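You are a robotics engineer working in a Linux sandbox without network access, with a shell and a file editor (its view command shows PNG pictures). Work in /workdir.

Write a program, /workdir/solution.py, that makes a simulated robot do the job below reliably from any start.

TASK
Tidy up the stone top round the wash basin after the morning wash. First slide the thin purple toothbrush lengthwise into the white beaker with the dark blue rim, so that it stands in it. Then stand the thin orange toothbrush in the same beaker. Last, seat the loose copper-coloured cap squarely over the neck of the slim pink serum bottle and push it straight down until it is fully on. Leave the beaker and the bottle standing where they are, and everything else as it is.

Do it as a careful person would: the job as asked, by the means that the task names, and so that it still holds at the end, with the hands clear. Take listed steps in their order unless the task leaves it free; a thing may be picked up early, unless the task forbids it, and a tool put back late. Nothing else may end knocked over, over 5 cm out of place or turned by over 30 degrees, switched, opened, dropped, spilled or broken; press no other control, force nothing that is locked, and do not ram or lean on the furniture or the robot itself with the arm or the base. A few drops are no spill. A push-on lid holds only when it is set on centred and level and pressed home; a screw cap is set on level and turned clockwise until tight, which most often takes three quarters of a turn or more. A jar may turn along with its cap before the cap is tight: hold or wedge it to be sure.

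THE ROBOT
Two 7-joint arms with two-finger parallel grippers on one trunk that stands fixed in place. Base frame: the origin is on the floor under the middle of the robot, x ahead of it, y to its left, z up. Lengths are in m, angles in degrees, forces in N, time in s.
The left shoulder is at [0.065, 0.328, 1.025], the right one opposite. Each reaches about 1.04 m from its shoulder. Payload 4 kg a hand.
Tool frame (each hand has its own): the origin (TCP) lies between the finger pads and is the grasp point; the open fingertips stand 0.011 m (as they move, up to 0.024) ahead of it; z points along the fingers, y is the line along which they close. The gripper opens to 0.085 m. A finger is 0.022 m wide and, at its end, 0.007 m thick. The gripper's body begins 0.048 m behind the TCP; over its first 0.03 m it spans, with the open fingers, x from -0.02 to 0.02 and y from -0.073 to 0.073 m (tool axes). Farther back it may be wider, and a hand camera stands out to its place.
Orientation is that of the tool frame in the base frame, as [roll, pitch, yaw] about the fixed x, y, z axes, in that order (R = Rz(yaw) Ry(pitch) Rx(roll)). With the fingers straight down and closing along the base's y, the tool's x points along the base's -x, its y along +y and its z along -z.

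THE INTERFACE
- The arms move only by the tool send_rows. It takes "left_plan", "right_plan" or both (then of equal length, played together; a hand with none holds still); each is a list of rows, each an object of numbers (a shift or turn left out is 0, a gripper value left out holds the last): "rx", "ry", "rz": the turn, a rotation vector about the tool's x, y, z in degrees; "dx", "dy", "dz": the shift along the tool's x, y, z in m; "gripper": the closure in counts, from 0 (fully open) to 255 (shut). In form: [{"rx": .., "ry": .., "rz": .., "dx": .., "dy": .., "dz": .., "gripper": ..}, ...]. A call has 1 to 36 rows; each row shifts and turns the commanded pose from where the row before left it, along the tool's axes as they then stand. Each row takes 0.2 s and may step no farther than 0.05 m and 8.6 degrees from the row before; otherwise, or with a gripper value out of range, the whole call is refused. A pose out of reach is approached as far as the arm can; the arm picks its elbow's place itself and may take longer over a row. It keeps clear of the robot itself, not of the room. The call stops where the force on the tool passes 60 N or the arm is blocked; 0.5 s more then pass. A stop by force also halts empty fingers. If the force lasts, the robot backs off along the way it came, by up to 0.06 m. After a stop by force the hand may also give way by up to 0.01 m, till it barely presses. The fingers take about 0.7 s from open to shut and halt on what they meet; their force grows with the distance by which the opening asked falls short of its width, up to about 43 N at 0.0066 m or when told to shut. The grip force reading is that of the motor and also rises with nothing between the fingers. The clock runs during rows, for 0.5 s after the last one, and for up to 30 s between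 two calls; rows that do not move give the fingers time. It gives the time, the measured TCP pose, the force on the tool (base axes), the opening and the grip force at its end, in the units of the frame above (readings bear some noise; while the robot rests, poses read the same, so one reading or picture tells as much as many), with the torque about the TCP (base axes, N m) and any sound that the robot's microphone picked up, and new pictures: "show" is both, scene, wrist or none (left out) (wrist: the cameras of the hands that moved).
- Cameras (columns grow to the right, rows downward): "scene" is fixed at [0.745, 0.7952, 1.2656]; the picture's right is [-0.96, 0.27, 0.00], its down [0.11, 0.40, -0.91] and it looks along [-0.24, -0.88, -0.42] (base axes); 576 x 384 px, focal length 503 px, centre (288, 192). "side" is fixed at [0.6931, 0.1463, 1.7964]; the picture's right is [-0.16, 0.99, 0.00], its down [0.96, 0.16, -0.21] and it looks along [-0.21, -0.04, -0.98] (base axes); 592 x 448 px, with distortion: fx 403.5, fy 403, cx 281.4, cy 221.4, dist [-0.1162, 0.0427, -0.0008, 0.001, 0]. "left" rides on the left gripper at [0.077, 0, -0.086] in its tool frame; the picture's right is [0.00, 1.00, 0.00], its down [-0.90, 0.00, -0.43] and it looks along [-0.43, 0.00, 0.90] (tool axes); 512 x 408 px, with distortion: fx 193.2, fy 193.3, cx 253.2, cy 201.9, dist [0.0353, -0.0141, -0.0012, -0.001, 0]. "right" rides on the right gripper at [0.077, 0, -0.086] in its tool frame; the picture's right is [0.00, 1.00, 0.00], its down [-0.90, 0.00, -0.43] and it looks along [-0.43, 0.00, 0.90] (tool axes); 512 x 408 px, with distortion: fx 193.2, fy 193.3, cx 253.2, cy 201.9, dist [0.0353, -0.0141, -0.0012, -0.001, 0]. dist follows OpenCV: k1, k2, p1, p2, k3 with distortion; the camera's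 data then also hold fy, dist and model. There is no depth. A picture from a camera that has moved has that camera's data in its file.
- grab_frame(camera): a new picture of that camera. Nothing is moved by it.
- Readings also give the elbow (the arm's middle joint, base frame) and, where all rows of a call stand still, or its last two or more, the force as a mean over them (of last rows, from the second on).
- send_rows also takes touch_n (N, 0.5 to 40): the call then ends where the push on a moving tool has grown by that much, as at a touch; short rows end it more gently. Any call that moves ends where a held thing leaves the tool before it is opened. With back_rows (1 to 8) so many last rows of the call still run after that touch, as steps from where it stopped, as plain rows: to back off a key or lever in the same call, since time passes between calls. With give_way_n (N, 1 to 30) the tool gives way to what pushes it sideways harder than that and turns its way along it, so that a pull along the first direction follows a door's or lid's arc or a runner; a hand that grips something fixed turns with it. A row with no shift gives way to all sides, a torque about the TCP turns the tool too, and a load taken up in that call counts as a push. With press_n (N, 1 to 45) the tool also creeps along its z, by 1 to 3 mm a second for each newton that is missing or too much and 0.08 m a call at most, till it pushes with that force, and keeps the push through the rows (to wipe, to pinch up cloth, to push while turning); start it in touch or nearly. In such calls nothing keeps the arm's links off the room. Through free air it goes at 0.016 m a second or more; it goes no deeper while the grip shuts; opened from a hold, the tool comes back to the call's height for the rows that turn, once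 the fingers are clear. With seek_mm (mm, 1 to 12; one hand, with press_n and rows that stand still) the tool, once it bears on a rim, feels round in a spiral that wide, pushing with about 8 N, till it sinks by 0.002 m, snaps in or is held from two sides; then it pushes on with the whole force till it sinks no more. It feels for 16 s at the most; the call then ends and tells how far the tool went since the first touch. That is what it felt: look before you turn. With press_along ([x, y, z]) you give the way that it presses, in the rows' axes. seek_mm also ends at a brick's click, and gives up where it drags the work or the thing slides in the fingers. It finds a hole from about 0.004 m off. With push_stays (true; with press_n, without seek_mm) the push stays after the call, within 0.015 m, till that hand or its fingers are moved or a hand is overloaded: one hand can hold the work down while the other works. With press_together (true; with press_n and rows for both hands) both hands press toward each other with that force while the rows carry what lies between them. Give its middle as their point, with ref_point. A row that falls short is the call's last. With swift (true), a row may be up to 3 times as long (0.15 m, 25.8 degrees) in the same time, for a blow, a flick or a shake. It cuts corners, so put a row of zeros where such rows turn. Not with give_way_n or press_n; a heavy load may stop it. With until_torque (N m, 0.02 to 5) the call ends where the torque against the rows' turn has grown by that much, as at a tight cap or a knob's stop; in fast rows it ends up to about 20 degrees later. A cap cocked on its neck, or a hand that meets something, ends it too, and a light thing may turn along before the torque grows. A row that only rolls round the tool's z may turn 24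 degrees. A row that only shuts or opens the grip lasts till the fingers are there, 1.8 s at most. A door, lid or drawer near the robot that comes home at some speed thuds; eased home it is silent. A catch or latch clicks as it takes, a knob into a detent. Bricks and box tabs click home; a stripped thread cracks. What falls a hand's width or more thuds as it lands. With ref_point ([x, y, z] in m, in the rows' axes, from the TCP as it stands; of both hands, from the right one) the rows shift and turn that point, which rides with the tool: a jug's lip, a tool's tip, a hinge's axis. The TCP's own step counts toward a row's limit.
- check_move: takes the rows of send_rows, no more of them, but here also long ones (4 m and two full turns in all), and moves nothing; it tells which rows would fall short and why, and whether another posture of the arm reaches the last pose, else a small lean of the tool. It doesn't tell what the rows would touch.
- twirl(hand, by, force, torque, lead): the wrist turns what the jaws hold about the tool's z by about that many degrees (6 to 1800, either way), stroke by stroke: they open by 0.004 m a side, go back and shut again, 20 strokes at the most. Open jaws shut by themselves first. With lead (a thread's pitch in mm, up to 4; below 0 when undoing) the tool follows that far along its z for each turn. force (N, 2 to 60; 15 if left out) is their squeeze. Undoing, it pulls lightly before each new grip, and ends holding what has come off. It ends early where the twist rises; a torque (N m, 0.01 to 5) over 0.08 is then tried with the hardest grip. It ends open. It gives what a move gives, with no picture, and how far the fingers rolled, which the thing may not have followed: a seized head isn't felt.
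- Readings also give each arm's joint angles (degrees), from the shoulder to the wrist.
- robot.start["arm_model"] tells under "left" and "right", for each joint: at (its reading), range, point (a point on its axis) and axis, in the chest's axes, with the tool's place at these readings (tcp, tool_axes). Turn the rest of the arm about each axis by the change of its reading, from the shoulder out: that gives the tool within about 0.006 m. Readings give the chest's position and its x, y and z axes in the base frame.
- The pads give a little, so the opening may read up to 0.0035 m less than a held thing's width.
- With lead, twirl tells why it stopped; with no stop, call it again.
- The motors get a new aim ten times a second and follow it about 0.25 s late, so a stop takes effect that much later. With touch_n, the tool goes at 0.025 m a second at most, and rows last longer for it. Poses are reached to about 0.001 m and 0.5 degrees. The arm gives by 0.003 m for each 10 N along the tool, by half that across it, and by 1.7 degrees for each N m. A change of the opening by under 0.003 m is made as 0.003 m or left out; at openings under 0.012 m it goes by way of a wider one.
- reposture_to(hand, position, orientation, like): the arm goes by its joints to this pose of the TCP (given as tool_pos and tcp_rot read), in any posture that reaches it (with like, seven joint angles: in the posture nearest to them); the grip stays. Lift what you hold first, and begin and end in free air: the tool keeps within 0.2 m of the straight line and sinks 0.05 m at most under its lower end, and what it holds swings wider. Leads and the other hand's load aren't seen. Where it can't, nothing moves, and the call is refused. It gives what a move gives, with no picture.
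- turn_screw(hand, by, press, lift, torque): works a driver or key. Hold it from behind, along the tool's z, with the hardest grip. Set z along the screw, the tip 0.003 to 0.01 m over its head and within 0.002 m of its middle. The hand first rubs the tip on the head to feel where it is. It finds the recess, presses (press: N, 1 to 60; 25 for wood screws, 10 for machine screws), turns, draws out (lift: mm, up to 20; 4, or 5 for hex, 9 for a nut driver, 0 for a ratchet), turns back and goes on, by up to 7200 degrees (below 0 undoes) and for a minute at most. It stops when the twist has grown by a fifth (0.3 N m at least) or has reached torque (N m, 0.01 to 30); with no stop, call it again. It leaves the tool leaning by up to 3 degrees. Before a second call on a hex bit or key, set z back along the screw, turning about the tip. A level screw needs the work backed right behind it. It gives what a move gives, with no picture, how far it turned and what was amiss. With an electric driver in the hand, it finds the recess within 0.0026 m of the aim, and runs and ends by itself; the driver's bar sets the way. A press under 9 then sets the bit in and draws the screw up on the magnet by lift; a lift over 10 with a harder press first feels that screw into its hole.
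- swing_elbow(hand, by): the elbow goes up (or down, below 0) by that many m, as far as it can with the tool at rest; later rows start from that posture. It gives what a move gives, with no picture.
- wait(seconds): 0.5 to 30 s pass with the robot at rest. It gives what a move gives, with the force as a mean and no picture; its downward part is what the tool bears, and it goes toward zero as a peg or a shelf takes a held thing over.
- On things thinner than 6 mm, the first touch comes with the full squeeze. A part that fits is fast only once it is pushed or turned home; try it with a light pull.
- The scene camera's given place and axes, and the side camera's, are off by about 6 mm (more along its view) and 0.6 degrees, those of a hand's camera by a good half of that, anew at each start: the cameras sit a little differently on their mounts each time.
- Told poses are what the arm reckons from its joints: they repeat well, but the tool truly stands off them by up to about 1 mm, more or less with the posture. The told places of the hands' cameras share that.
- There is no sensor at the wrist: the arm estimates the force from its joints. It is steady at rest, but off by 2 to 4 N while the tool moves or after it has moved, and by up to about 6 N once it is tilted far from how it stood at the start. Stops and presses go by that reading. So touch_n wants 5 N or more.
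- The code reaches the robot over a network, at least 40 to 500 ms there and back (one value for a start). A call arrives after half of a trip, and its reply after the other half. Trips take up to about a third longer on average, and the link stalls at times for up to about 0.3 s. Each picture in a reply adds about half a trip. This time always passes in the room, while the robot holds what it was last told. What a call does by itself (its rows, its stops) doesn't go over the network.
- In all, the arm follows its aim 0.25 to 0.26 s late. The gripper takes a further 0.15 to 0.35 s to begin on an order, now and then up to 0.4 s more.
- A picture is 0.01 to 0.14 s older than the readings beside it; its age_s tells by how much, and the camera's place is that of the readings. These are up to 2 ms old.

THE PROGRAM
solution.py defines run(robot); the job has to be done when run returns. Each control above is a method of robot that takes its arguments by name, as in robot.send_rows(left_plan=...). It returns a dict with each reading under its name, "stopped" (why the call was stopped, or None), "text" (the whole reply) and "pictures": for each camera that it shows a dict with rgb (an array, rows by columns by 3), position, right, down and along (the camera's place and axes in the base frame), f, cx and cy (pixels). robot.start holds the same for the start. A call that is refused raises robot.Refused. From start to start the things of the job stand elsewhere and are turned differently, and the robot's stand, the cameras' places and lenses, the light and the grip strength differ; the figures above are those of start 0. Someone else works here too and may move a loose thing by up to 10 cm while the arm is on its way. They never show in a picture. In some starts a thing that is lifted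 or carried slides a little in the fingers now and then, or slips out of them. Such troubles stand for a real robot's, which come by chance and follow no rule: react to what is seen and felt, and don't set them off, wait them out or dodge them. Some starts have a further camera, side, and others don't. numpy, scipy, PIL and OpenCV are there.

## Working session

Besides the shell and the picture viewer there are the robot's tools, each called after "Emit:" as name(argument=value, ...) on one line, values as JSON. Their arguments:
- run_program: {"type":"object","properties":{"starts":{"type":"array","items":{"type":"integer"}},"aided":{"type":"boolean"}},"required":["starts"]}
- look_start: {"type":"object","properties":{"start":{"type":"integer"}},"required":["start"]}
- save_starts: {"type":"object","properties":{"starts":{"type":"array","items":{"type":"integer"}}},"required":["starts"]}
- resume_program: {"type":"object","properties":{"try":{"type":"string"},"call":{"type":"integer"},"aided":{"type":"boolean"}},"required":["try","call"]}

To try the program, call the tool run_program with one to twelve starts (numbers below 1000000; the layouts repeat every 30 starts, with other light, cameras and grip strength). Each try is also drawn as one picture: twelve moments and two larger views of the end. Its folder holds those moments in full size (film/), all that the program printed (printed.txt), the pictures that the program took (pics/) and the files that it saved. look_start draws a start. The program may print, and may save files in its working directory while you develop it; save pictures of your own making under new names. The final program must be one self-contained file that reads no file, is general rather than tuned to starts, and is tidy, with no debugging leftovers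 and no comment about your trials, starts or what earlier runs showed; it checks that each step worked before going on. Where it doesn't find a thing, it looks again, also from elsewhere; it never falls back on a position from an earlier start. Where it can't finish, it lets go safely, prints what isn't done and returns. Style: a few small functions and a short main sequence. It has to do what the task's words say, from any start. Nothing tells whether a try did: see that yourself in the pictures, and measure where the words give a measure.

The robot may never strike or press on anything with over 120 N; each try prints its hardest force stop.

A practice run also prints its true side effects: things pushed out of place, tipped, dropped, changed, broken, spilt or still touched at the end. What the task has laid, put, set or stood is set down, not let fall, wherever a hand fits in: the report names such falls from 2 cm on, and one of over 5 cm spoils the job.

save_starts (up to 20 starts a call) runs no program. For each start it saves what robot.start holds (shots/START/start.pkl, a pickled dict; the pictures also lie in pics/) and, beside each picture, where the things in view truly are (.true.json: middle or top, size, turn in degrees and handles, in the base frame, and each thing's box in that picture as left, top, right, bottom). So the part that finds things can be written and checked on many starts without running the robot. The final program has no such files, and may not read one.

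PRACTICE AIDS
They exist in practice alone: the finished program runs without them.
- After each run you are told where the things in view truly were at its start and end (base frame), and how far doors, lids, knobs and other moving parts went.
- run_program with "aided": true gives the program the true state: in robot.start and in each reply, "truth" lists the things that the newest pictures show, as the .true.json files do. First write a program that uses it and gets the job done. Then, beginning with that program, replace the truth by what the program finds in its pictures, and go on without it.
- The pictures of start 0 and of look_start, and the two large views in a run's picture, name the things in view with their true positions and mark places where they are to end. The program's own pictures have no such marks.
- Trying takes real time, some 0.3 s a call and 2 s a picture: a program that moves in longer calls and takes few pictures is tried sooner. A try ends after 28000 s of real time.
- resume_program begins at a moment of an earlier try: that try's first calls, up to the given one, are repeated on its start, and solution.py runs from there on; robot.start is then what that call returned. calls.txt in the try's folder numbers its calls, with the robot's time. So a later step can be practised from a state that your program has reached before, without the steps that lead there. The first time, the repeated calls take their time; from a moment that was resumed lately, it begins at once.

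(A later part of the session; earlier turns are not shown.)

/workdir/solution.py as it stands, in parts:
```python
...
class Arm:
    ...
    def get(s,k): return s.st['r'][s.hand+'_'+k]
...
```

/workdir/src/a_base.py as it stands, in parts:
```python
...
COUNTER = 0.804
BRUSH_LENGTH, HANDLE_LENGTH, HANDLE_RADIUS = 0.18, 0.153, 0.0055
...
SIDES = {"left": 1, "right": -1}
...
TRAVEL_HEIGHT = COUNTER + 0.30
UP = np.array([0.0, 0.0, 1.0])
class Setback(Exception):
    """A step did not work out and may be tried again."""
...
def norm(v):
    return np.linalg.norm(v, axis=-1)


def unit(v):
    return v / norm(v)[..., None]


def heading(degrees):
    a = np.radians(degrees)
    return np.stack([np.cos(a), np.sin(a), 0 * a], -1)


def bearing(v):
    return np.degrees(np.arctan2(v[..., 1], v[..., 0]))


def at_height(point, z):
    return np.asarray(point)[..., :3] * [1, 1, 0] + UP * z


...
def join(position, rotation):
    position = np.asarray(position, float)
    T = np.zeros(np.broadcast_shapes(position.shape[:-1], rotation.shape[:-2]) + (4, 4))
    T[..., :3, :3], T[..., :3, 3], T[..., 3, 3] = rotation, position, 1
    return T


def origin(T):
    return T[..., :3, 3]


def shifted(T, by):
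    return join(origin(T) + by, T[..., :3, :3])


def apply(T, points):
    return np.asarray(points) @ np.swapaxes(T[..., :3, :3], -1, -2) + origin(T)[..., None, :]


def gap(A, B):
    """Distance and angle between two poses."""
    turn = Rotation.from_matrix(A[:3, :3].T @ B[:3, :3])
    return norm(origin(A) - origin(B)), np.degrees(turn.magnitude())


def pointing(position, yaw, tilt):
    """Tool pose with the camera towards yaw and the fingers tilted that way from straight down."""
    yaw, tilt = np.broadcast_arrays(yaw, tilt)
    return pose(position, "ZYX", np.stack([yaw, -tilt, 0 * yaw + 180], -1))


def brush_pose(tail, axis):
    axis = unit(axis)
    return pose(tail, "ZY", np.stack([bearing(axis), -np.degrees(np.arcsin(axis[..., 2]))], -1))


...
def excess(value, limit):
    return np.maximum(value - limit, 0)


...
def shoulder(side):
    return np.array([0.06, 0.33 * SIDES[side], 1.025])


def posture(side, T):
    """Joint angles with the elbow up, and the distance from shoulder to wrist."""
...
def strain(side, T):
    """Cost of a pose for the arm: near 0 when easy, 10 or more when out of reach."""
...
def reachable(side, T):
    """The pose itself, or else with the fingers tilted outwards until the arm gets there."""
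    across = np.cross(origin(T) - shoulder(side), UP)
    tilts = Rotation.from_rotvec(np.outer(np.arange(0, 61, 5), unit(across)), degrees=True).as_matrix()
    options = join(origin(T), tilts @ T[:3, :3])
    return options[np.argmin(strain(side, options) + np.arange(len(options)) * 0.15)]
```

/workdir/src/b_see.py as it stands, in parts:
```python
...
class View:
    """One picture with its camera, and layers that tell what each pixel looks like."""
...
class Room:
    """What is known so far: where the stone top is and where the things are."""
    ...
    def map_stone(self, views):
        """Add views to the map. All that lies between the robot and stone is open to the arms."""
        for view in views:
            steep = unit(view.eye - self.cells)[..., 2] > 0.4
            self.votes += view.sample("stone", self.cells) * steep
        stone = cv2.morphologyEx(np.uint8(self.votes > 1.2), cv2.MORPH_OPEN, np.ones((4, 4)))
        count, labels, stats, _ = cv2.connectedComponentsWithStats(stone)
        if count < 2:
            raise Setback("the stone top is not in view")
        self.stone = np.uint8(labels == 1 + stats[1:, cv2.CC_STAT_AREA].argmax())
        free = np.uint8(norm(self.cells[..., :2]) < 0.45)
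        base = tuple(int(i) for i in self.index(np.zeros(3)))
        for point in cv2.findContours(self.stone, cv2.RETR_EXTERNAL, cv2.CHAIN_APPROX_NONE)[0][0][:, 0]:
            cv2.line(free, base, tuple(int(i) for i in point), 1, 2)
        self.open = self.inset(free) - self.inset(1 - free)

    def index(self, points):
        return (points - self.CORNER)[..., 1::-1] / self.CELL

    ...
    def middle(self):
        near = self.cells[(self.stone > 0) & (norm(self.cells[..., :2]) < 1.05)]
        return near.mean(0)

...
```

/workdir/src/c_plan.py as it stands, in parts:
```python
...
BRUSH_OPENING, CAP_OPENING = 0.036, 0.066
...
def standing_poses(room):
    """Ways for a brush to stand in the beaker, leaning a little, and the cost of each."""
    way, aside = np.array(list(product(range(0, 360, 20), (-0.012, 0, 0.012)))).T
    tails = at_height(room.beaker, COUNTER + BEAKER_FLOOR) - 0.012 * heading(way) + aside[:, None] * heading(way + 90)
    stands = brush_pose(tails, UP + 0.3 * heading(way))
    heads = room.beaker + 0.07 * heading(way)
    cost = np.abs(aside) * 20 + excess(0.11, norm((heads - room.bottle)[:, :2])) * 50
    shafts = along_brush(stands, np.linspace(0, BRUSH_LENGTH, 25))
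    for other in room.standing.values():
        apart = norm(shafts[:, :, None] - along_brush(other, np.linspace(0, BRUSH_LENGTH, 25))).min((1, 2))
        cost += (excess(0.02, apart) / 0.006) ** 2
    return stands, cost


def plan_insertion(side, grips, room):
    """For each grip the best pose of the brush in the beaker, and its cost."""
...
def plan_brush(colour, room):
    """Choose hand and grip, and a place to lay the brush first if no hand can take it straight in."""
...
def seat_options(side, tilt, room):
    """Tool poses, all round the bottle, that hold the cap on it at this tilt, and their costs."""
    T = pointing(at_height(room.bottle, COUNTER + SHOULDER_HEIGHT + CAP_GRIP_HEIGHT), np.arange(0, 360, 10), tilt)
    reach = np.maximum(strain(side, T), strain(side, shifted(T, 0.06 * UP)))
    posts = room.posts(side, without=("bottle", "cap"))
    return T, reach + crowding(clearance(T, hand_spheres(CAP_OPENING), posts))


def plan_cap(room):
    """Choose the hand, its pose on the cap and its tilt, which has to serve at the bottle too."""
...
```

View /workdir/tmp/a.png

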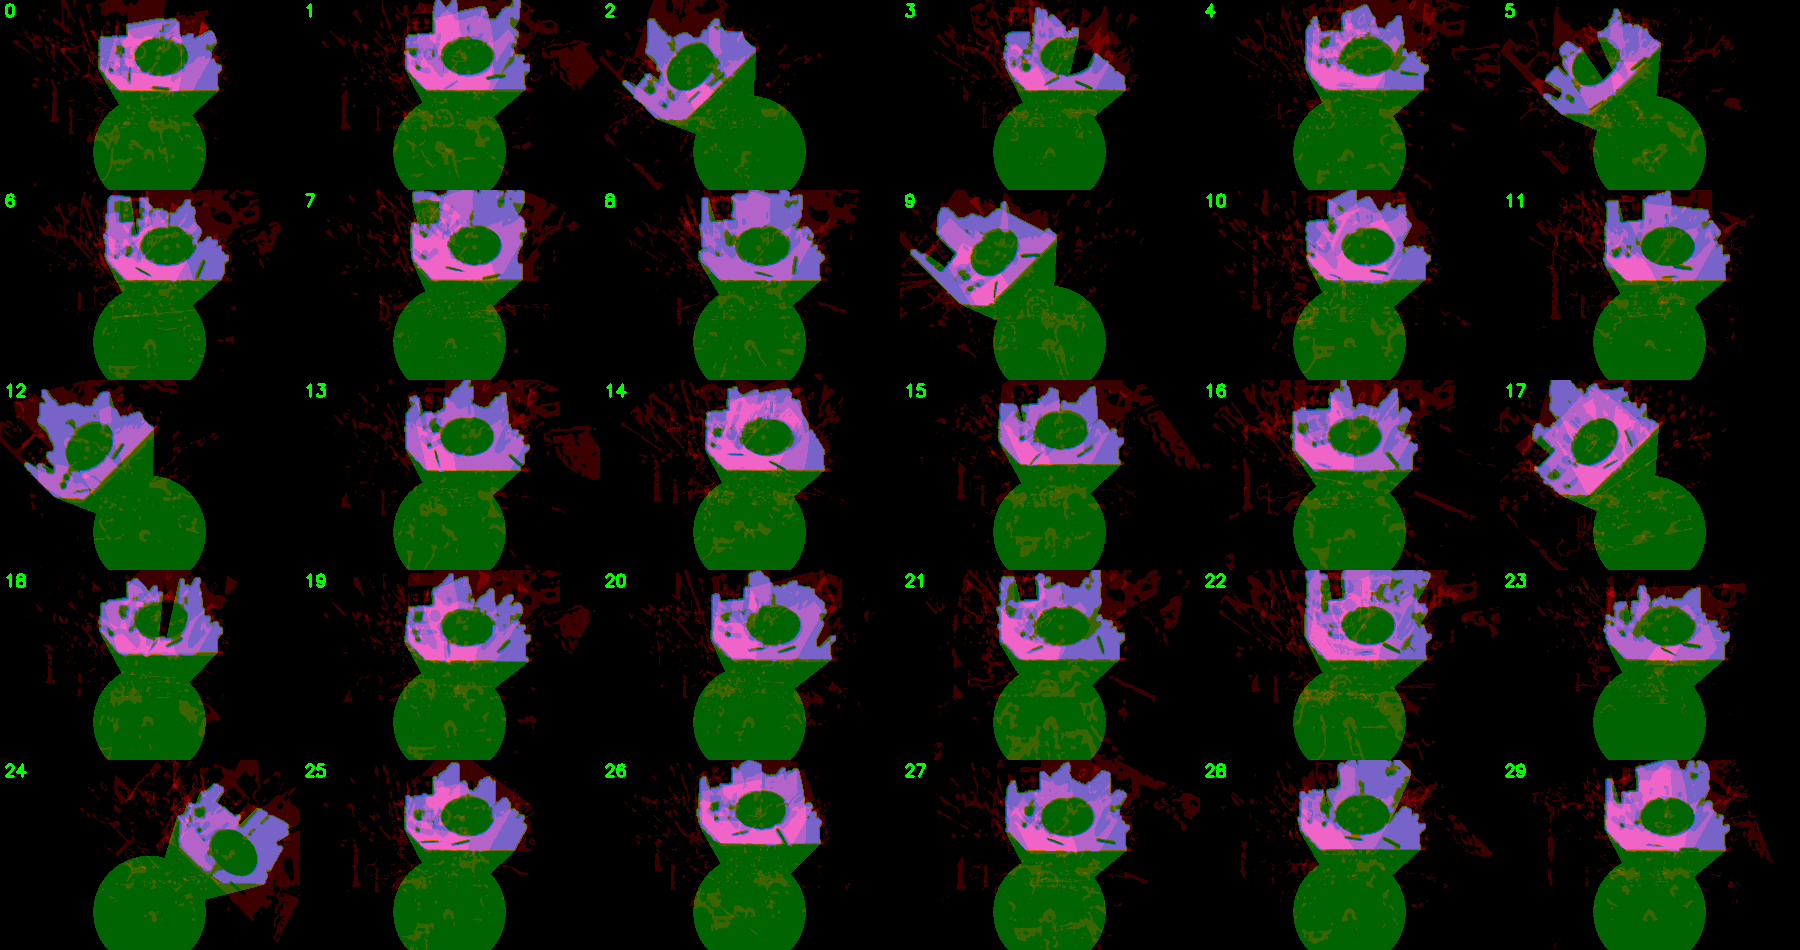

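```bash
cd /workdir; python3 - <<'E'
p='src/b_see.py';s=open(p).read()
s=s.replace('''        base = tuple(int(i) for i in self.index(np.zeros(3)))
        for point in cv2.findContours(self.stone, cv2.RETR_EXTERNAL, cv2.CHAIN_APPROX_NONE)[0][0][:, 0]:
            cv2.line(free, base, tuple(int(i) for i in point), 1, 2)
''','''        outline = cv2.findContours(self.stone, cv2.RETR_EXTERNAL, cv2.CHAIN_APPROX_NONE)[0][0][:, 0]
        for side, point in product(SIDES, outline.tolist()):
            cv2.line(free, np.int32(self.index(shoulder(side))).tolist(), point, 1, 2)
''')
open(p,'w').write(s)
p='src/c_plan.py';s=open(p).read()
s=s.replace('(-0.012, 0, 0.012)','(-0.01, 0.01)').replace('- 0.012 * heading(way)','- 0.015 * heading(way)')
s=s.replace("    cost = np.abs(aside) * 20 + excess(0.11, norm((heads - room.bottle)[:, :2])) * 50\n","    cost = sum(excess(0.13, norm(heads - place)) * 30 for place in (room.bottle, room.cap))\n")
s=s.replace('(excess(0.02, apart) / 0.006) ** 2','(excess(0.018, apart) / 0.006) ** 2')
open(p,'w').write(s)
E
cat > src/d_arm.py <<'E'


# ---------------------------------------------------------------- the arms

class Arm:
    """One arm with its gripper and camera."""

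    def __init__(self, robot, side):
        self.robot, self.side, self.reply = robot, side, robot.start

    def read(self, name):
        return self.reply[f"{self.side}_{name}"]

    @property
    def pose(self):
        return pose(self.read("tool_pos"), "xyz", self.read("tcp_rot"))

    def send(self, rows, **options):
        self.reply = self.robot.send_rows(**{f"{self.side}_plan": rows}, **options)
        return self.reply["stopped"]

    def rows_to(self, goal, step):
        start = self.pose
        distance, angle = gap(start, goal)
        count = int(np.clip(np.ceil(max(distance / step, angle / 6)), 1, 33))
        turn = Rotation.from_matrix(start[:3, :3].T @ goal[:3, :3]).as_rotvec(degrees=True) / count
        shift = start[:3, :3].T @ (origin(goal) - origin(start)) / count
        shifts = Rotation.from_rotvec(np.outer(-np.arange(count), turn), degrees=True).apply(shift)
        return [dict(zip(("dx", "dy", "dz", "rx", "ry", "rz"), map(float, (*s, *turn)))) for s in shifts]

    def move(self, goal, step=0.025):
        """Go in a straight line."""
        stopped = self.send(self.rows_to(goal, step) + [{}, {}])
        if stopped or gap(self.pose, goal)[0] > 0.015:
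            raise Setback(stopped or "the arm fell short")

    def feel(self, goal, step=0.003, force=6):
        """Go slowly in a straight line and tell whether something was touched on the way."""
        return bool(self.send(self.rows_to(goal, step), touch_n=force))

    def rise(self, height):
        """Go straight up; the fingers tilt only above the things, and only if the reach needs it."""
        for z in (min(height, origin(self.pose)[2] + 0.09), height):
            if origin(self.pose)[2] < z - 0.02:
                self.move(reachable(self.side, join(at_height(origin(self.pose), z), self.pose[:3, :3])))

    def travel(self, goal):
        """Go to a pose: straight if it is near, else by the joints and high above the things."""
        distance, angle = gap(self.pose, goal)
        joints = posture(self.side, goal)[0]
        if distance > 0.12 or angle > 25 or abs(joints[6] - self.read("joint angles")[6]) > 90:
            self.rise(TRAVEL_HEIGHT)
            above = reachable(self.side, shifted(goal, UP * excess(TRAVEL_HEIGHT, origin(goal)[2])))
            self.reply = self.robot.reposture_to(
                hand=self.side, position=origin(above).tolist(), like=posture(self.side, above)[0].tolist(),
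                orientation=Rotation.from_matrix(above[:3, :3]).as_euler("xyz", degrees=True).tolist())
            if self.reply["stopped"]:
                raise Setback(self.reply["stopped"])
        self.move(goal)

    def park(self):
        goal = pointing([0.3, 0.33 * SIDES[self.side], 1.13], 0.0, 0.0)
        if gap(self.pose, goal)[0] > 0.03:
            self.travel(goal)

    def grip(self, opening):
        self.send([{"gripper": int(np.clip(255 - opening * 2950, 0, 255))}])
        return self.read("opening")

    def look(self, camera=None):
        camera = camera or self.side
        return View(self.robot.grab_frame(camera=camera)["pictures"][camera])


def viewpoint(side, target, distance):
    """An easy pose from which the hand's camera sees the target ahead of the fingers."""
    yaw, tilt = np.array(list(product(range(-40, 41, 20), range(0, 66, 5)))).T
    T = pointing((0, 0, 0), bearing(target - shoulder(side)) + yaw, tilt)
    T = shifted(T, target - apply(T, [[0.077 - 0.25 * distance, 0, distance - 0.086]])[:, 0])
    cost = strain(side, T) + ((tilt - 20) / 30) ** 2 + (yaw / 60) ** 2 + 100 * excess(COUNTER + 0.21, origin(T)[:, 2])
    return T[cost.argmin()], cost.min()
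E
cat > aided_main.py <<'E'

import pickle,time
LOG=[];TR={}
class Spy:
    """development wrapper: logs calls, pictures and truth"""
    def __init__(s,robot): s.r=robot;s.start=robot.start;s.Refused=robot.Refused;s.last=robot.start;s.note(robot.start,'start',{})
    def note(s,r,name,k):
        if 'left_tool_pos' in r: s.last=r
        for t in r.get('truth') or []:
            n={'white beaker':'beaker','serum bottle':'bottle','serum cap':'cap'}.get(t['name'])
            if t['name']=='toothbrush':
                if name=='start': n='purple' if 'purple' not in TR else 'orange'
                else:
                    both=[x for x in r['truth'] if x['name']=='toothbrush']
                    n=('purple','orange')[both.index(t)] if len(both)==2 else min(('purple','orange'),key=lambda c:np.linalg.norm(np.array(TR[c]['centre'])-t['centre'])-(0.5 if c==HELD[0] and t['centre'][2]>0.93 else 0))
            if n: TR[n]=dict(t,t=s.last['t'])
        for cam,p in (r.get('pictures') or {}).items():
            q=dict(p);q['rgb']=cv2.imencode('.png',p['rgb'])[1]
            LOG.append(dict(cam=cam,pic=q,tag=TAG[0],truth=dict(TR),t=s.last['t'],read={a:b for a,b in s.last.items() if a.endswith(('_pos','_rot','opening'))}))
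        if name not in('start','grab_frame'):
            h=k.get('hand') or ('left' if 'left_plan' in k else 'right')
            print(f"  {r['t']:.1f} {name[:4]} {h[0]} {r[h+'_tool_pos']} F{r[h+'_contact_force']} op{r[h+'_opening']} q{[int(x) for x in r[h+'_joint angles']]}",(r['stopped'] or '')[:110],r.get('heard') or '')
    def __getattr__(s,name):
        def f(**k):
            r=getattr(s.r,name)(**k);s.note(r,name,k);return r
        return f
TAG=['start'];HELD=[None]
def shot(arm,tag,*more):
    TAG[0]=tag
    for c in (None,)+more: v=arm.look(c)
    return v
def tbrush(c):
    t=TR[c];u=heading(t['yaw'])*np.cos(np.radians(t['tilt']))+UP*np.sin(np.radians(t['tilt']))
    tail=np.array(t['centre'])-0.09*u
    if t['tilt']<3: tail[2]=t['foot_top_z'][0]+HANDLE_RADIUS
    return brush_pose(tail,u)
def sync(room):
    for n in('beaker','bottle','cap'):
        if n in TR: setattr(room,n,at_height(np.array(TR[n].get('centre',TR[n].get('top'))),COUNTER))
    for c in('purple','orange'):
        if c in room.standing: room.standing[c]=tbrush(c)
        else: room.lying[c]=tbrush(c)
def inhand(arm,c,tag):
    t=TR[c];p=np.linalg.inv(arm.pose)@np.r_[t['centre'],1]
    ax=arm.pose[:3,:3].T@tbrush(c)[:3,0] if c!='cap' else t['tilt']
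    print('INHAND',tag,c,t['t'],np.round(p[:3]*1000,1),np.round(np.degrees(np.arctan2(ax[2],abs(ax[0]))),1) if c!='cap' else ax)
def use(arms,side):
    for a in arms.values():
        if a.side!=side: a.park()
    return arms[side]
def do_brush(arms,room,c):
    for attempt in range(6):
        sync(room);(side,G,spot),cost=plan_brush(c,room);print('PLAN',c,side,round(cost,1),spot is not None)
        arm=use(arms,side);arm.grip(BRUSH_OPENING);B=room.lying[c];T=B@G
        arm.travel(reachable(side,shifted(T,0.17*UP)));shot(arm,c+'_hover')
        if gap(B,tbrush(c))[0]>0.004: print('MOVED hover',origin(tbrush(c))-origin(B));continue
        arm.move(shifted(T,0.07*UP));shot(arm,c+'_low')
        if gap(B,tbrush(c))[0]>0.004: print('MOVED low',origin(tbrush(c))-origin(B));continue
        arm.feel(T,0.005,8);shot(arm,c+'_at')
        if gap(B,tbrush(c))[0]>0.004: print('MOVED at',origin(tbrush(c))-origin(B));arm.rise(1.0);continue
        arm.grip(0);shot(arm,c+'_shut');HELD[0]=c;inhand(arm,c,'shut')
        try:
            arm.rise(TRAVEL_HEIGHT);shot(arm,c+'_up');inhand(arm,c,'up')
            if spot is not None:
                arm.travel(reachable(side,shifted(spot@G,0.17*UP)));arm.move(shifted(spot@G,0.03*UP));shot(arm,c+'_lay');inhand(arm,c,'lay')
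                arm.feel(shifted(spot@G,0.001*UP));arm.grip(BRUSH_OPENING);arm.rise(1.0);shot(arm,c+'_laid');continue
            sync(room);S=plan_insertion(side,G[None],room)[0][0];T=S@G
            mouth=shifted(T,at_height(room.beaker-origin(S),0.13))
            back=unit(at_height(T[:3,2],0))
            arm.travel(shifted(mouth,0.04*UP-0.0*back));shot(arm,c+'_over','scene');inhand(arm,c,'over')
            arm.move(mouth);arm.feel(shifted(T,0.03*UP),0.005);shot(arm,c+'_in');inhand(arm,c,'in')
            touched=arm.feel(shifted(T,-0.004*UP),0.002,5);shot(arm,c+'_down');inhand(arm,c,'down');print('touched',touched,TR[c])
            arm.grip(BRUSH_OPENING);HELD[0]=None
            arm.move(shifted(arm.pose,-0.05*T[:3,2]+0.02*UP));shot(arm,c+'_left')
            room.standing[c]=S;del room.lying[c]
            arm.travel(viewpoint(side,room.beaker+0.1*UP,0.27)[0]);shot(arm,c+'_check','scene');print('STAND',TR[c],np.round(origin(tbrush(c))-room.beaker,3),'plan',np.round(origin(S)-room.beaker,3),round(bearing(S[:3,0])))
            return
        except Setback as e:
            print('SETBACK',e);shot(arm,c+'_lost','scene','side');print(TR[c]);HELD[0]=None
            if arm.read('opening')>0.003: return
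            arm.rise(1.1)
def do_cap(arms,room):
    for attempt in range(4):
        sync(room);(side,T,tilt),cost=plan_cap(room);print('PLAN cap',side,round(cost,1),tilt)
        arm=use(arms,side);C=room.cap.copy()
        arm.travel(viewpoint(side,room.bottle+0.135*UP,0.2)[0]);shot(arm,'bottle_look')
        arm.grip(CAP_OPENING)
        arm.travel(reachable(side,shifted(T,0.17*UP)));shot(arm,'cap_hover');sync(room)
        if norm(C-room.cap)>0.004: print('MOVED hover',room.cap-C);continue
        arm.move(shifted(T,0.07*UP));shot(arm,'cap_low');sync(room)
        if norm(C-room.cap)>0.004: print('MOVED low',room.cap-C);continue
        arm.feel(T,0.005,8);shot(arm,'cap_at');sync(room)
        if norm(C-room.cap)>0.004: print('MOVED at',room.cap-C);arm.rise(1.0);continue
        arm.grip(0);shot(arm,'cap_shut');inhand(arm,'cap','shut')
        try:
            arm.rise(1.05);shot(arm,'cap_up');inhand(arm,'cap','up');sync(room)
            TT,cost=seat_options(side,tilt,room);S=TT[cost.argmin()]
            H=shifted(S,0.06*UP);fw=np.cross(UP,S[:3,1]);fw=unit(fw)*np.sign(fw@(S[:3,0]+S[:3,2]));B=room.bottle.copy()
            arm.travel(shifted(H,-0.035*fw+0.035*S[:3,1]));shot(arm,'neck_a');inhand(arm,'cap','a')
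            arm.move(shifted(H,-0.035*fw-0.035*S[:3,1]));shot(arm,'neck_b')
            arm.move(shifted(H,-0.05*fw-0.015*UP));shot(arm,'neck_c');sync(room)
            if norm(B-room.bottle)>0.004: print('MOVED bottle',room.bottle-B)
            off=at_height(room.bottle-np.array(TR['cap']['centre']),0)
            H=shifted(arm.pose,off-0.007*UP);arm.move(H);shot(arm,'neck_over');inhand(arm,'cap','over');print(TR['cap'],TR['bottle'])
            arm.feel(shifted(H,-0.045*UP),0.002);shot(arm,'seat');print(TR['cap'])
            if TR['cap']['foot_top_z'][0]>0.92: arm.send([{}]*2,press_n=10,seek_mm=5,press_along=(-arm.pose[2,:3]).tolist());print(arm.reply['text'][-300:]);shot(arm,'seek');print(TR['cap'])
            for f in (15,25,35,45,45):
                arm.send([{}]*7,press_n=f,press_along=(-arm.pose[2,:3]).tolist())
                if arm.reply.get('heard'): break
            print('SNAP',f,arm.reply.get('heard'),arm.read('grasp_force'));shot(arm,'pressed');inhand(arm,'cap','pressed')
            arm.send([{}]*7,press_n=6,press_along=(-arm.pose[2,:3]).tolist())
            arm.grip(CAP_OPENING);arm.send(arm.rows_to(shifted(arm.pose,0.07*UP),0.01));arm.travel(viewpoint(side,room.bottle+0.16*UP,0.2)[0]);shot(arm,'capped','scene');print(TR['cap'],TR['bottle'])
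            return
        except Setback as e:
            print('SETBACK',e);shot(arm,'cap_lost','scene','side');print(TR['cap'])
            if arm.read('opening')>0.03 or TR['cap']['tilt']>5: return
def run(robot):
    robot=Spy(robot)
    try:
        arms={s:Arm(robot,s) for s in SIDES};room=Room()
        room.map_stone([View(p) for p in robot.start['pictures'].values()])
        mid=room.middle();d=unit(at_height(mid,0));lat=np.cross(UP,d)
        side=min(SIDES,key=lambda s:norm(mid-shoulder(s)));arm=use(arms,side)
        for k in (-1,1):
            p=at_height(mid-0.24*d+0.15*k*lat,COUNTER+0.33)
            arm.travel(reachable(side,pointing(p,bearing(d),35.)));room.map_stone([shot(arm,'survey')])
        do_brush(arms,room,'purple');do_brush(arms,room,'orange');do_cap(arms,room)
    finally: pickle.dump(LOG,open('log.pkl','wb'))
E
python3 t2.py | cut -c1-200 | awk 'NR%3==1'; cat src/a_base.py src/b_see.py src/c_plan.py src/d_arm.py aided_main.py > solution.py
```

```text
0 mid[ 0.74 -0.07] | p l 3.0 s=0.075 roll=0 lean=0 flip=0 RELAY[0.58 0.2 ]-80 l 0.6 s=0.136 roll=0 lean=0 flip=0 | o r 1.0 s=0.136 roll=0 lean=-15 flip=0 | cap l 0.1 tilt 10 1.0s
3 mid[ 0.71 -0.04] | p l 0.6 s=0.136 roll=0 lean=0 flip=0 | o r 1.1 s=0.136 roll=0 lean=0 flip=0 | cap l 6.6 tilt 30 0.7s
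6 mid[ 0.73 -0.09] | p l 0.3 s=0.136 roll=0 lean=0 flip=0 | o r 0.8 s=0.136 roll=0 lean=0 flip=0 | cap l 0.0 tilt 5 0.7s
9 mid[0.63 0.45] | p l 1.1 s=0.136 roll=0 lean=0 flip=0 | o l 1.9 s=0.136 roll=0 lean=-15 flip=180 | cap l 0.7 tilt 5 0.6s
12 mid[0.62 0.45] | p l 0.5 s=0.136 roll=0 lean=0 flip=0 | o l 1.5 s=0.136 roll=0 lean=0 flip=0 | cap l 1.8 tilt 10 0.6s
15 mid[ 0.76 -0.06] | p l 1.3 s=0.136 roll=10 lean=0 flip=0 | o r 1.2 s=0.136 roll=0 lean=-15 flip=0 | cap l 0.1 tilt 15 0.6s
18 mid[ 0.75 -0.07] | p l 0.7 s=0.136 roll=0 lean=0 flip=180 | o l 1.4 s=0.136 roll=0 lean=-15 flip=180 | cap l 0.0 tilt 15 0.6s
21 mid[ 0.74 -0.05] | p l 0.4 s=0.136 roll=0 lean=0 flip=0 | o r 2.5 s=0.136 roll=0 lean=-15 flip=0 | cap l 0.4 tilt 25 0.6s
24 mid[ 0.57 -0.55] | p r 0.3 s=0.136 roll=0 lean=0 flip=0 | o r 4.7 s=0.050 roll=0 lean=15 flip=180 RELAY[ 0.39 -0.48]60 r 1.0 s=0.136 roll=0 lean=-15 flip=0 | cap r 0.8 tilt 25 0.9s
27 mid[ 0.74 -0.12] | p l 0.8 s=0.136 roll=0 lean=0 flip=180 | o r 1.4 s=0.136 roll=0 lean=0 flip=180 | cap l 0.0 tilt 10 0.7s
```

Emit:
run_program(starts=[1,4], aided=true)

```text
start 1: the program crashed; ended at 112 s after 58 calls; force stops 0; side effects: orange toothbrush is still touched; picture: runs/005_start1/film.png
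truly, at the start (base frame, m): toothbrush middle [0.54, -0.014, 0.812], turned -58.0 degrees; white beaker top [0.788, 0.286, 0.808], turned -64.0 degrees; toothbrush middle [0.597, -0.382, 0.812], turned -84.0 degrees; serum bottle middle [0.758, 0.125, 0.871], turned 165.0 degrees; serum cap middle [0.667, 0.25, 0.831], turned -90.0 degrees
truly, at the end (base frame, m): toothbrush middle [0.805, 0.281, 0.887], turned -9.0 degrees; white beaker top [0.788, 0.286, 0.808], turned -64.0 degrees; toothbrush middle [0.596, -0.382, 1.089], turned -84.0 degrees; serum bottle middle [0.758, 0.125, 0.871], turned 165.0 degrees; switch box cover middle [0.685, -0.604, 1.219], turned to -0.0 degrees (shut 0.0, open 120.0); heat lamp plug middle [0.79, -0.638, 1.081], turned 180.0 degrees; hair oil cap middle [0.732, -0.623, 0.954], turned -80.0 degrees; face mask sachet middle [0.572, -0.628, 0.878], turned -180.0 degrees; face mask sachet middle [0.575, -0.637, 0.879], turned -180.0 degrees; small perfume cap middle [0.752, -0.542, 0.858], turned -70.0 degrees; eye drop box middle [0.71, -0.577, 0.835], turned -65.0 degrees; make-up sponge middle [0.792, -0.589, 0.893]; hair oil bottle middle [0.732, -0.623, 0.884], turned -80.0 degrees; small perfume bottle middle [0.752, -0.542, 0.834], turned -70.0 degrees; face towel middle [0.675, -0.504, 1.428], its own corners [[0.567, -0.592, 1.338], [0.788, -0.43, 1.352], [0.778, -0.426, 1.303], [0.567, -0.585, 1.317]], 9% lying open; round perfume cap middle [0.828, -0.522, 0.863], turned -90.0 degrees
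truly, parts that move: switch box cover turns from 0 (shut) to 120 (open) degrees: -0 at the start, -0 to -0 on the way, -0 at the end; basin tap lever turns from 0 (shut) to 25 (open) degrees: -0 at the start, -0 to -0 on the way, -0 at the end
, 1, 100, 0, 89, 0]  
  93.0 send l [0.3004, 0.3296, 1.13] F[-1.5, 0.2, -0.7] op0.0356 q[1, -10, 1, 100, 0, 90, 0]  
  94.6 send r [0.3006, -0.3296, 1.1294] F[-0.1, -0.4, -0.1] op0.0359 q[1, -10, 1, 100, 0, 90, 0]  
  98.1 repo r [0.6019, -0.4278, 1.1038] F[0.4, -2.5, 1.9] op0.0359 q[12, 41, 61, 49, -37, 104, -53]  
  100.1 send r [0.6021, -0.4273, 0.9984] F[-0.1, -0.8, 1.0] op0.0359 q[18, 44, 61, 67, -37, 88, -47]  
  102.1 send r [0.6014, -0.4282, 0.8991] F[0.8, -1.5, 2.1] op0.0359 q[18, 49, 58, 78, -42, 75, -42]  
  105.9 send r [0.6019, -0.4279, 0.828] F[0.3, -1.1, 1.6] op0.0359 q[18, 54, 55, 82, -46, 67, -40]  
  107.4 send r [0.6018, -0.4276, 0.8277] F[0.2, -1.0, 1.7] op0.0099 q[18, 54, 55, 82, -46, 67, -39]  
INHAND shut orange 107.4 [-45.9  -0.   15.6] 0.1
  109.4 send r [0.6018, -0.4277, 0.9179] F[0.3, -1.4, 0.5] op0.0099 q[18, 48, 59, 76, -41, 77, -44]  
  112.0 send r [0.6012, -0.4275, 1.1047] F[1.1, -0.7, 1.2] op0.0099 q[12, 41, 60, 49, -36, 104, -53]  
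INHAND up orange 112.0 [-45.8   0.4  15.5] 0.2
Traceback (most recent call last):
  File "solution.py", line 622, in run
    do_brush(arms,room,'purple');do_brush(arms,room,'orange');do_cap(arms,room)
                                 ~~~~~~~~^^^^^^^^^^^^^^^^^^^^
  File "solution.py", line 565, in do_brush
    arm.travel(shifted(mouth,0.04*UP-0.0*back));shot(arm,c+'_over','scene');inhand(arm,c,'over')
    ~~~~~~~~~~^^^^^^^^^^^^^^^^^^^^^^^^^^^^^^^^^
  File "solution.py", line 468, in travel
    self.reply = self.robot.reposture_to(
                 ~~~~~~~~~~~~~~~~~~~~~~~^
  File "solution.py", line 520, in f
    r=getattr(s.r,name)(**k);s.note(r,name,k);return r
Refused: it found no way there; nothing moved

start 4: the program crashed; ended at 149 s after 75 calls; force stops 0; side effects: orange toothbrush is still touched; blue towel is still touched; picture: runs/005_start4/film.png
truly, at the start (base frame, m): toothbrush middle [0.535, 0.054, 0.812], turned 83.0 degrees; white beaker top [0.848, 0.203, 0.808], turned 121.0 degrees; toothbrush middle [0.621, -0.503, 0.812], turned -98.0 degrees; serum bottle middle [0.708, 0.234, 0.871], turned 72.0 degrees; serum cap middle [0.69, 0.17, 0.831], turned -90.0 degrees; toothbrush beaker middle [0.848, 0.203, 0.857], turned 121.0 degrees
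truly, at the end (base frame, m): toothbrush middle [0.509, 0.082, 0.809], turned 107.0 degrees; white beaker top [0.848, 0.203, 0.808], turned 121.0 degrees; toothbrush middle [0.622, -0.504, 1.079], turned -98.0 degrees; serum bottle middle [0.708, 0.234, 0.871], turned 72.0 degrees; switch box cover middle [0.685, -0.604, 1.219], turned to -0.0 degrees (shut 0.0, open 120.0); heat lamp plug middle [0.79, -0.638, 1.081], turned 180.0 degrees; hair oil cap middle [0.732, -0.623, 0.954], turned -80.0 degrees; face mask sachet middle [0.572, -0.628, 0.878], turned 180.0 degrees; face mask sachet middle [0.575, -0.637, 0.879], turned 180.0 degrees; hair oil bottle middle [0.732, -0.623, 0.884], turned -80.0 degrees; small perfume cap middle [0.752, -0.542, 0.858], turned -70.0 degrees; make-up sponge middle [0.792, -0.589, 0.893]; eye drop box middle [0.71, -0.577, 0.835], turned -65.0 degrees; face cream jar lid middle [0.798, -0.602, 0.866], turned -60.0 degrees; small perfume bottle middle [0.752, -0.542, 0.834], turned -70.0 degrees; round perfume cap middle [0.828, -0.522, 0.863], turned -90.0 degrees
truly, parts that move: vanity left door turns from 0 (shut) to 100 (open) degrees: 0 at the start, 0 to 0 on the way, 0 at the end; basin tap lever turns from 0 (shut) to 25 (open) degrees: -0 at the start, -0 to -0 on the way, -0 at the end; switch box cover turns from 0 (shut) to 120 (open) degrees: -0 at the start, -0 to -0 on the way, -0 at the end
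0
PLAN orange right 1.5 False
  127.3 send r [0.744, 0.1324, 1.0392] F[-2.4, 4.1, -1.6] op0.0359 q[33, 48, 0, 47, 1, 44, 0]  
  128.9 send r [0.7443, 0.1325, 1.1036] F[-2.7, 1.1, -0.8] op0.0359 q[33, 44, -1, 46, 1, 44, 0]  
  134.1 repo r [0.6164, -0.5348, 1.1034] F[-3.0, 3.2, 1.5] op0.0359 q[-36, 43, -50, 41, 34, 99, 86]  
  136.1 send r [0.616, -0.5351, 0.999] F[-2.3, 1.9, 1.0] op0.0359 q[-38, 48, -47, 52, 33, 89, 84]  
  138.2 send r [0.6163, -0.5349, 0.8988] F[-1.0, 2.0, 0.8] op0.0359 q[-40, 53, -46, 64, 37, 76, 79]  
  142.1 send r [0.6164, -0.5345, 0.8276] F[-2.1, 1.2, 2.3] op0.0359 q[-40, 58, -45, 69, 40, 68, 76]  
  143.6 send r [0.6163, -0.5344, 0.8282] F[-1.9, 1.9, 2.6] op0.0101 q[-40, 58, -45, 69, 40, 68, 76]  
INHAND shut orange 143.6 [31.8  0.3 16.1] 0.1
  145.6 send r [0.6164, -0.5344, 0.9181] F[-2.1, 2.2, -1.2] op0.0101 q[-39, 52, -46, 62, 36, 78, 80]  
  148.2 send r [0.616, -0.5355, 1.1041] F[-2.8, 1.8, 0.0] op0.0101 q[-35, 44, -49, 40, 34, 99, 87]  
INHAND up orange 148.2 [32.5 -0.4 24.6] -9.0
Traceback (most recent call last):
  File "solution.py", line 622, in run
    do_brush(arms,room,'purple');do_brush(arms,room,'orange');do_cap(arms,room)
                                 ~~~~~~~~^^^^^^^^^^^^^^^^^^^^
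  File "solution.py", line 565, in do_brush
    arm.travel(shifted(mouth,0.04*UP-0.0*back));shot(arm,c+'_over','scene');inhand(arm,c,'over')
    ~~~~~~~~~~^^^^^^^^^^^^^^^^^^^^^^^^^^^^^^^^^
  File "solution.py", line 468, in travel
    self.reply = self.robot.reposture_to(
                 ~~~~~~~~~~~~~~~~~~~~~~~^
  File "solution.py", line 520, in f
    r=getattr(s.r,name)(**k);s.note(r,name,k);return r
Refused: it found no way there; nothing moved
```

```bash
cd /workdir; head -62 runs/005_start4/printed.txt | cut -c1-210; grep -E "^(STAND|INHAND|touched|MOVED|PLAN)" runs/005_start1/printed.txt | cut -c1-260
```

```text
  1.7 send l [0.4736, 0.2668, 1.1036] F[0.7, -0.2, -0.3] op0.0851 q[-12, 16, -28, 78, 8, 87, 163]  
  10.7 repo l [0.3, 0.3302, 1.1296] F[0.6, -0.7, 0.4] op0.0851 q[0, -10, 0, 100, 0, 90, 0]  
  11.9 send l [0.2999, 0.3303, 1.1308] F[0.9, -0.7, 0.8] op0.0851 q[0, -10, 0, 100, 0, 90, 0]  
  22.1 repo r [0.4809, -0.2022, 1.1341] F[-1.1, 3.7, 0.2] op0.0851 q[-34, -4, -59, 102, 18, 50, -39]  
  23.3 send r [0.4809, -0.2022, 1.134] F[-1.0, 3.6, 0.1] op0.0851 q[-34, -4, -59, 102, 18, 50, -39]  
  31.4 repo r [0.5126, 0.0963, 1.1339] F[-2.2, 2.1, -0.5] op0.0851 q[91, 53, 99, 62, -45, 81, -23]  
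  32.6 send r [0.5141, 0.096, 1.134] F[-1.9, 2.4, -1.4] op0.0851 q[91, 54, 99, 62, -45, 81, -24]  
PLAN purple left 0.6 False
  38.2 repo r [0.3, -0.3299, 1.1303] F[-1.4, 1.5, -0.3] op0.0851 q[0, -10, 1, 100, 0, 90, 0]  
  39.4 send r [0.3001, -0.3299, 1.1302] F[-2.4, 1.7, -0.1] op0.0851 q[0, -10, 1, 100, 0, 89, 0]  
  41.0 send l [0.2999, 0.3303, 1.1307] F[0.3, 0.2, 0.0] op0.0359 q[0, -10, 0, 100, 0, 90, 0]  
  46.5 repo l [0.5413, 0.0998, 1.1036] F[0.6, -0.4, 0.8] op0.0359 q[45, 35, 45, 53, -24, 99, -92]  
  48.5 send l [0.5402, 0.1002, 0.999] F[-0.4, -0.6, 1.1] op0.0359 q[49, 36, 45, 72, -25, 81, -89]  
  50.6 send l [0.5404, 0.0999, 0.8986] F[0.9, -0.4, 0.1] op0.0359 q[49, 42, 42, 82, -29, 66, -85]  
  54.4 send l [0.5405, 0.0989, 0.8282] F[0.6, -1.1, 1.6] op0.0359 q[48, 47, 40, 86, -33, 58, -82]  
  56.0 send l [0.5406, 0.0989, 0.8283] F[0.8, -1.0, 1.7] op0.0101 q[48, 47, 40, 86, -33, 58, -82]  
INHAND shut purple 56.0 [-45.3   0.   16.1] 0.3
  58.0 send l [0.541, 0.0991, 0.9183] F[0.7, -0.7, -0.7] op0.0101 q[49, 41, 43, 80, -28, 70, -86]  
  59.5 send l [0.5407, 0.0993, 1.0356] F[0.3, -0.3, 1.1] op0.0 q[49, 36, 46, 66, -24, 87, -90] stopped in row 6 (left hand): the held thing left the tool; the commanded pose is now the measured one thud
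SETBACK stopped in row 6 (left hand): the held thing left the tool; the commanded pose is now the measured one
{'name': 'toothbrush', 'centre': [0.509, 0.082, 0.809], 'size': [0.18, 0.011, 0.016], 'yaw': 107.0, 'tilt': 90, 'foot_top_z': [0.803, 0.814], 't': 59.5}
  61.7 send l [0.5404, 0.0999, 1.1002] F[-0.2, 0.2, 0.6] op0.0 q[46, 35, 45, 54, -24, 98, -92]  
PLAN purple right 3.4 False
  67.5 repo l [0.2999, 0.3296, 1.1304] F[-0.2, -0.8, 0.7] op0.0 q[1, -10, 1, 100, 0, 90, 0]  
  68.7 send l [0.3002, 0.3306, 1.1294] F[-0.7, -1.0, 0.2] op0.0 q[1, -10, 1, 100, 0, 89, 0]  
  70.0 send r [0.3001, -0.33, 1.1302] F[-1.5, 1.6, 1.4] op0.0355 q[0, -10, 1, 100, 0, 89, 0]  
  79.7 repo r [0.5153, 0.0614, 1.1041] F[-0.9, 1.3, 0.0] op0.0355 q[-3, 41, -35, 71, 140, -70, -82]  
  81.3 send r [0.5148, 0.0614, 1.034] F[-1.1, -0.2, 0.3] op0.0355 q[-4, 46, -35, 76, 140, -64, -75]  
  83.3 send r [0.5149, 0.0617, 0.9345] F[-0.7, -1.2, 0.1] op0.0355 q[-4, 54, -34, 82, 139, -55, -64]  
  87.1 send r [0.5148, 0.0611, 0.8643] F[-2.1, 0.1, 1.4] op0.0355 q[-4, 62, -34, 83, 139, -50, -58]  
  88.5 send r [0.5148, 0.061, 0.8643] F[-2.3, 0.3, 1.3] op0.0 q[-4, 62, -34, 83, 139, -50, -58]  
INHAND shut purple 88.5 [-37.1   0.6  46.4] -29.9
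  90.5 send r [0.5151, 0.0615, 0.954] F[0.0, 0.2, 0.0] op0.0 q[-4, 52, -34, 81, 139, -57, -66]  
  92.9 send r [0.5157, 0.0619, 1.1042] F[-2.1, 0.2, -1.1] op0.0 q[-3, 41, -35, 71, 140, -70, -82]  
INHAND up purple 92.9 [-245.3   -0.5  165.5] -29.9
  101.3 repo r [0.8362, 0.1532, 1.1156] F[-2.5, 2.2, -3.0] op0.0 q[30, 50, 0, 49, -5, 15, -10]  
  102.5 send r [0.8362, 0.1531, 1.1155] F[-1.3, 0.2, -2.1] op0.0 q[31, 50, 0, 49, -6, 14, -11]  
INHAND over purple 102.5 [-425.1   13.7 -158.7] -25.5
  104.2 send r [0.8356, 0.1532, 1.0755] F[-1.6, 1.3, -3.7] op0.0 q[30, 51, -2, 53, -5, 9, -9]  
  109.0 send r [0.8228, 0.1659, 0.976] F[-1.1, 1.3, -3.6] op0.0 q[32, 56, 0, 61, -6, -4, -10]  
INHAND in purple 109.0 [-297.   -10.4 -212.3] -25.5
  113.4 send r [0.8231, 0.1669, 0.943] F[-2.2, 3.1, -1.0] op0.0 q[31, 59, -2, 62, -5, -8, -10]  
INHAND down purple 113.4 [-268.6  -19.7 -226.5] -25.4
touched False {'name': 'toothbrush', 'centre': [0.509, 0.082, 0.809], 'size': [0.18, 0.011, 0.016], 'yaw': 107.0, 'tilt': 90, 'foot_top_z': [0.803, 0.814], 't': 113.4}
  115.0 send r [0.8232, 0.167, 0.9432] F[-2.1, 2.3, -1.4] op0.0359 q[31, 59, -2, 62, -5, -8, -10]  
  116.6 send r [0.7851, 0.142, 0.984] F[-2.7, 1.4, -2.6] op0.0359 q[31, 50, -3, 74, -5, -10, -10]  
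  118.6 send r [0.7854, 0.142, 1.0741] F[-2.2, 1.7, -3.3] op0.0359 q[30, 45, -4, 76, -4, -18, -10]  
  120.0 send r [0.7854, 0.1418, 1.104] F[-0.8, 2.6, -4.3] op0.0359 q[29, 44, -5, 77, -3, -23, -10]  
  124.2 repo r [0.744, 0.1326, 1.1038] F[-0.8, 2.8, -1.7] op0.0359 q[33, 44, -1, 46, 0, 44, 0]  
  125.8 send r [0.744, 0.1324, 1.0391] F[-2.3, 4.1, -1.5] op0.0359 q[33, 48, 0, 47, 1, 44, 0]  
STAND {'name': 'toothbrush', 'centre': [0.509, 0.082, 0.809], 'size': [0.18, 0.011, 0.016], 'yaw': 107.0, 'tilt': 90, 'foot_top_z': [0.803, 0.814], 't': 125.8} [-0.339 -0.121 -0.085] plan [-0.012  0.013  0.004]
PLAN orange right 1.5 False
  127.3 send r [0.744, 0.1324, 1.0392] F[-2.4, 4.1, -1.6] op0.0359 q[33, 48, 0, 47, 1, 44, 0]  
  128.9 send r [0.7443, 0.1325, 1.1036] F[-2.7, 1.1, -0.8] op0.0359 q[33, 44, -1, 46, 1, 44, 0]  
  134.1 repo r [0.6164, -0.5348, 1.1034] F[-3.0, 3.2, 1.5] op0.0359 q[-36, 43, -50, 41, 34, 99, 86]  
  136.1 send r [0.616, -0.5351, 0.999] F[-2.3, 1.9, 1.0] op0.0359 q[-38, 48, -47, 52, 33, 89, 84]  
  138.2 send r [0.6163, -0.5349, 0.8988] F[-1.0, 2.0, 0.8] op0.0359 q[-40, 53, -46, 64, 37, 76, 79]  
  142.1 send r [0.6164, -0.5345, 0.8276] F[-2.1, 1.2, 2.3] op0.0359 q[-40, 58, -45, 69, 40, 68, 76]  
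  143.6 send r [0.6163, -0.5344, 0.8282] F[-1.9, 1.9, 2.6] op0.0101 q[-40, 58, -45, 69, 40, 68, 76]  
INHAND shut orange 143.6 [31.8  0.3 16.1] 0.1
  145.6 send r [0.6164, -0.5344, 0.9181] F[-2.1, 2.2, -1.2] op0.0101 q[-39, 52, -46, 62, 36, 78, 80]  
  148.2 send r [0.616, -0.5355, 1.1041] F[-2.8, 1.8, 0.0] op0.0101 q[-35, 44, -49, 40, 34, 99, 87]  
PLAN purple left 0.3 False
INHAND shut purple 49.8 [-45.3  -0.3  17. ] 0.1
INHAND up purple 54.3 [-45.7   0.1  16.8] -1.1
INHAND over purple 61.8 [-46.7  -1.1  16.1] -0.7
INHAND in purple 68.3 [-46.7  -1.   16.3] -0.8
INHAND down purple 72.7 [-46.   -0.3  16.1] -0.3
touched True {'name': 'toothbrush', 'centre': [0.793, 0.274, 0.897], 'size': [0.18, 0.011, 0.016], 'yaw': -21.0, 'tilt': 74, 'foot_top_z': [0.808, 0.986], 't': 72.7}
STAND {'name': 'toothbrush', 'centre': [0.805, 0.281, 0.887], 'size': [0.18, 0.011, 0.016], 'yaw': -9.0, 'tilt': 55, 'foot_top_z': [0.808, 0.965], 't': 86.8} [-0.034  0.003  0.009] plan [-0.018 -0.004  0.004] -20
PLAN orange right 2.3 False
INHAND shut orange 107.4 [-45.9  -0.   15.6] 0.1
INHAND up orange 112.0 [-45.8   0.4  15.5] 0.2
```

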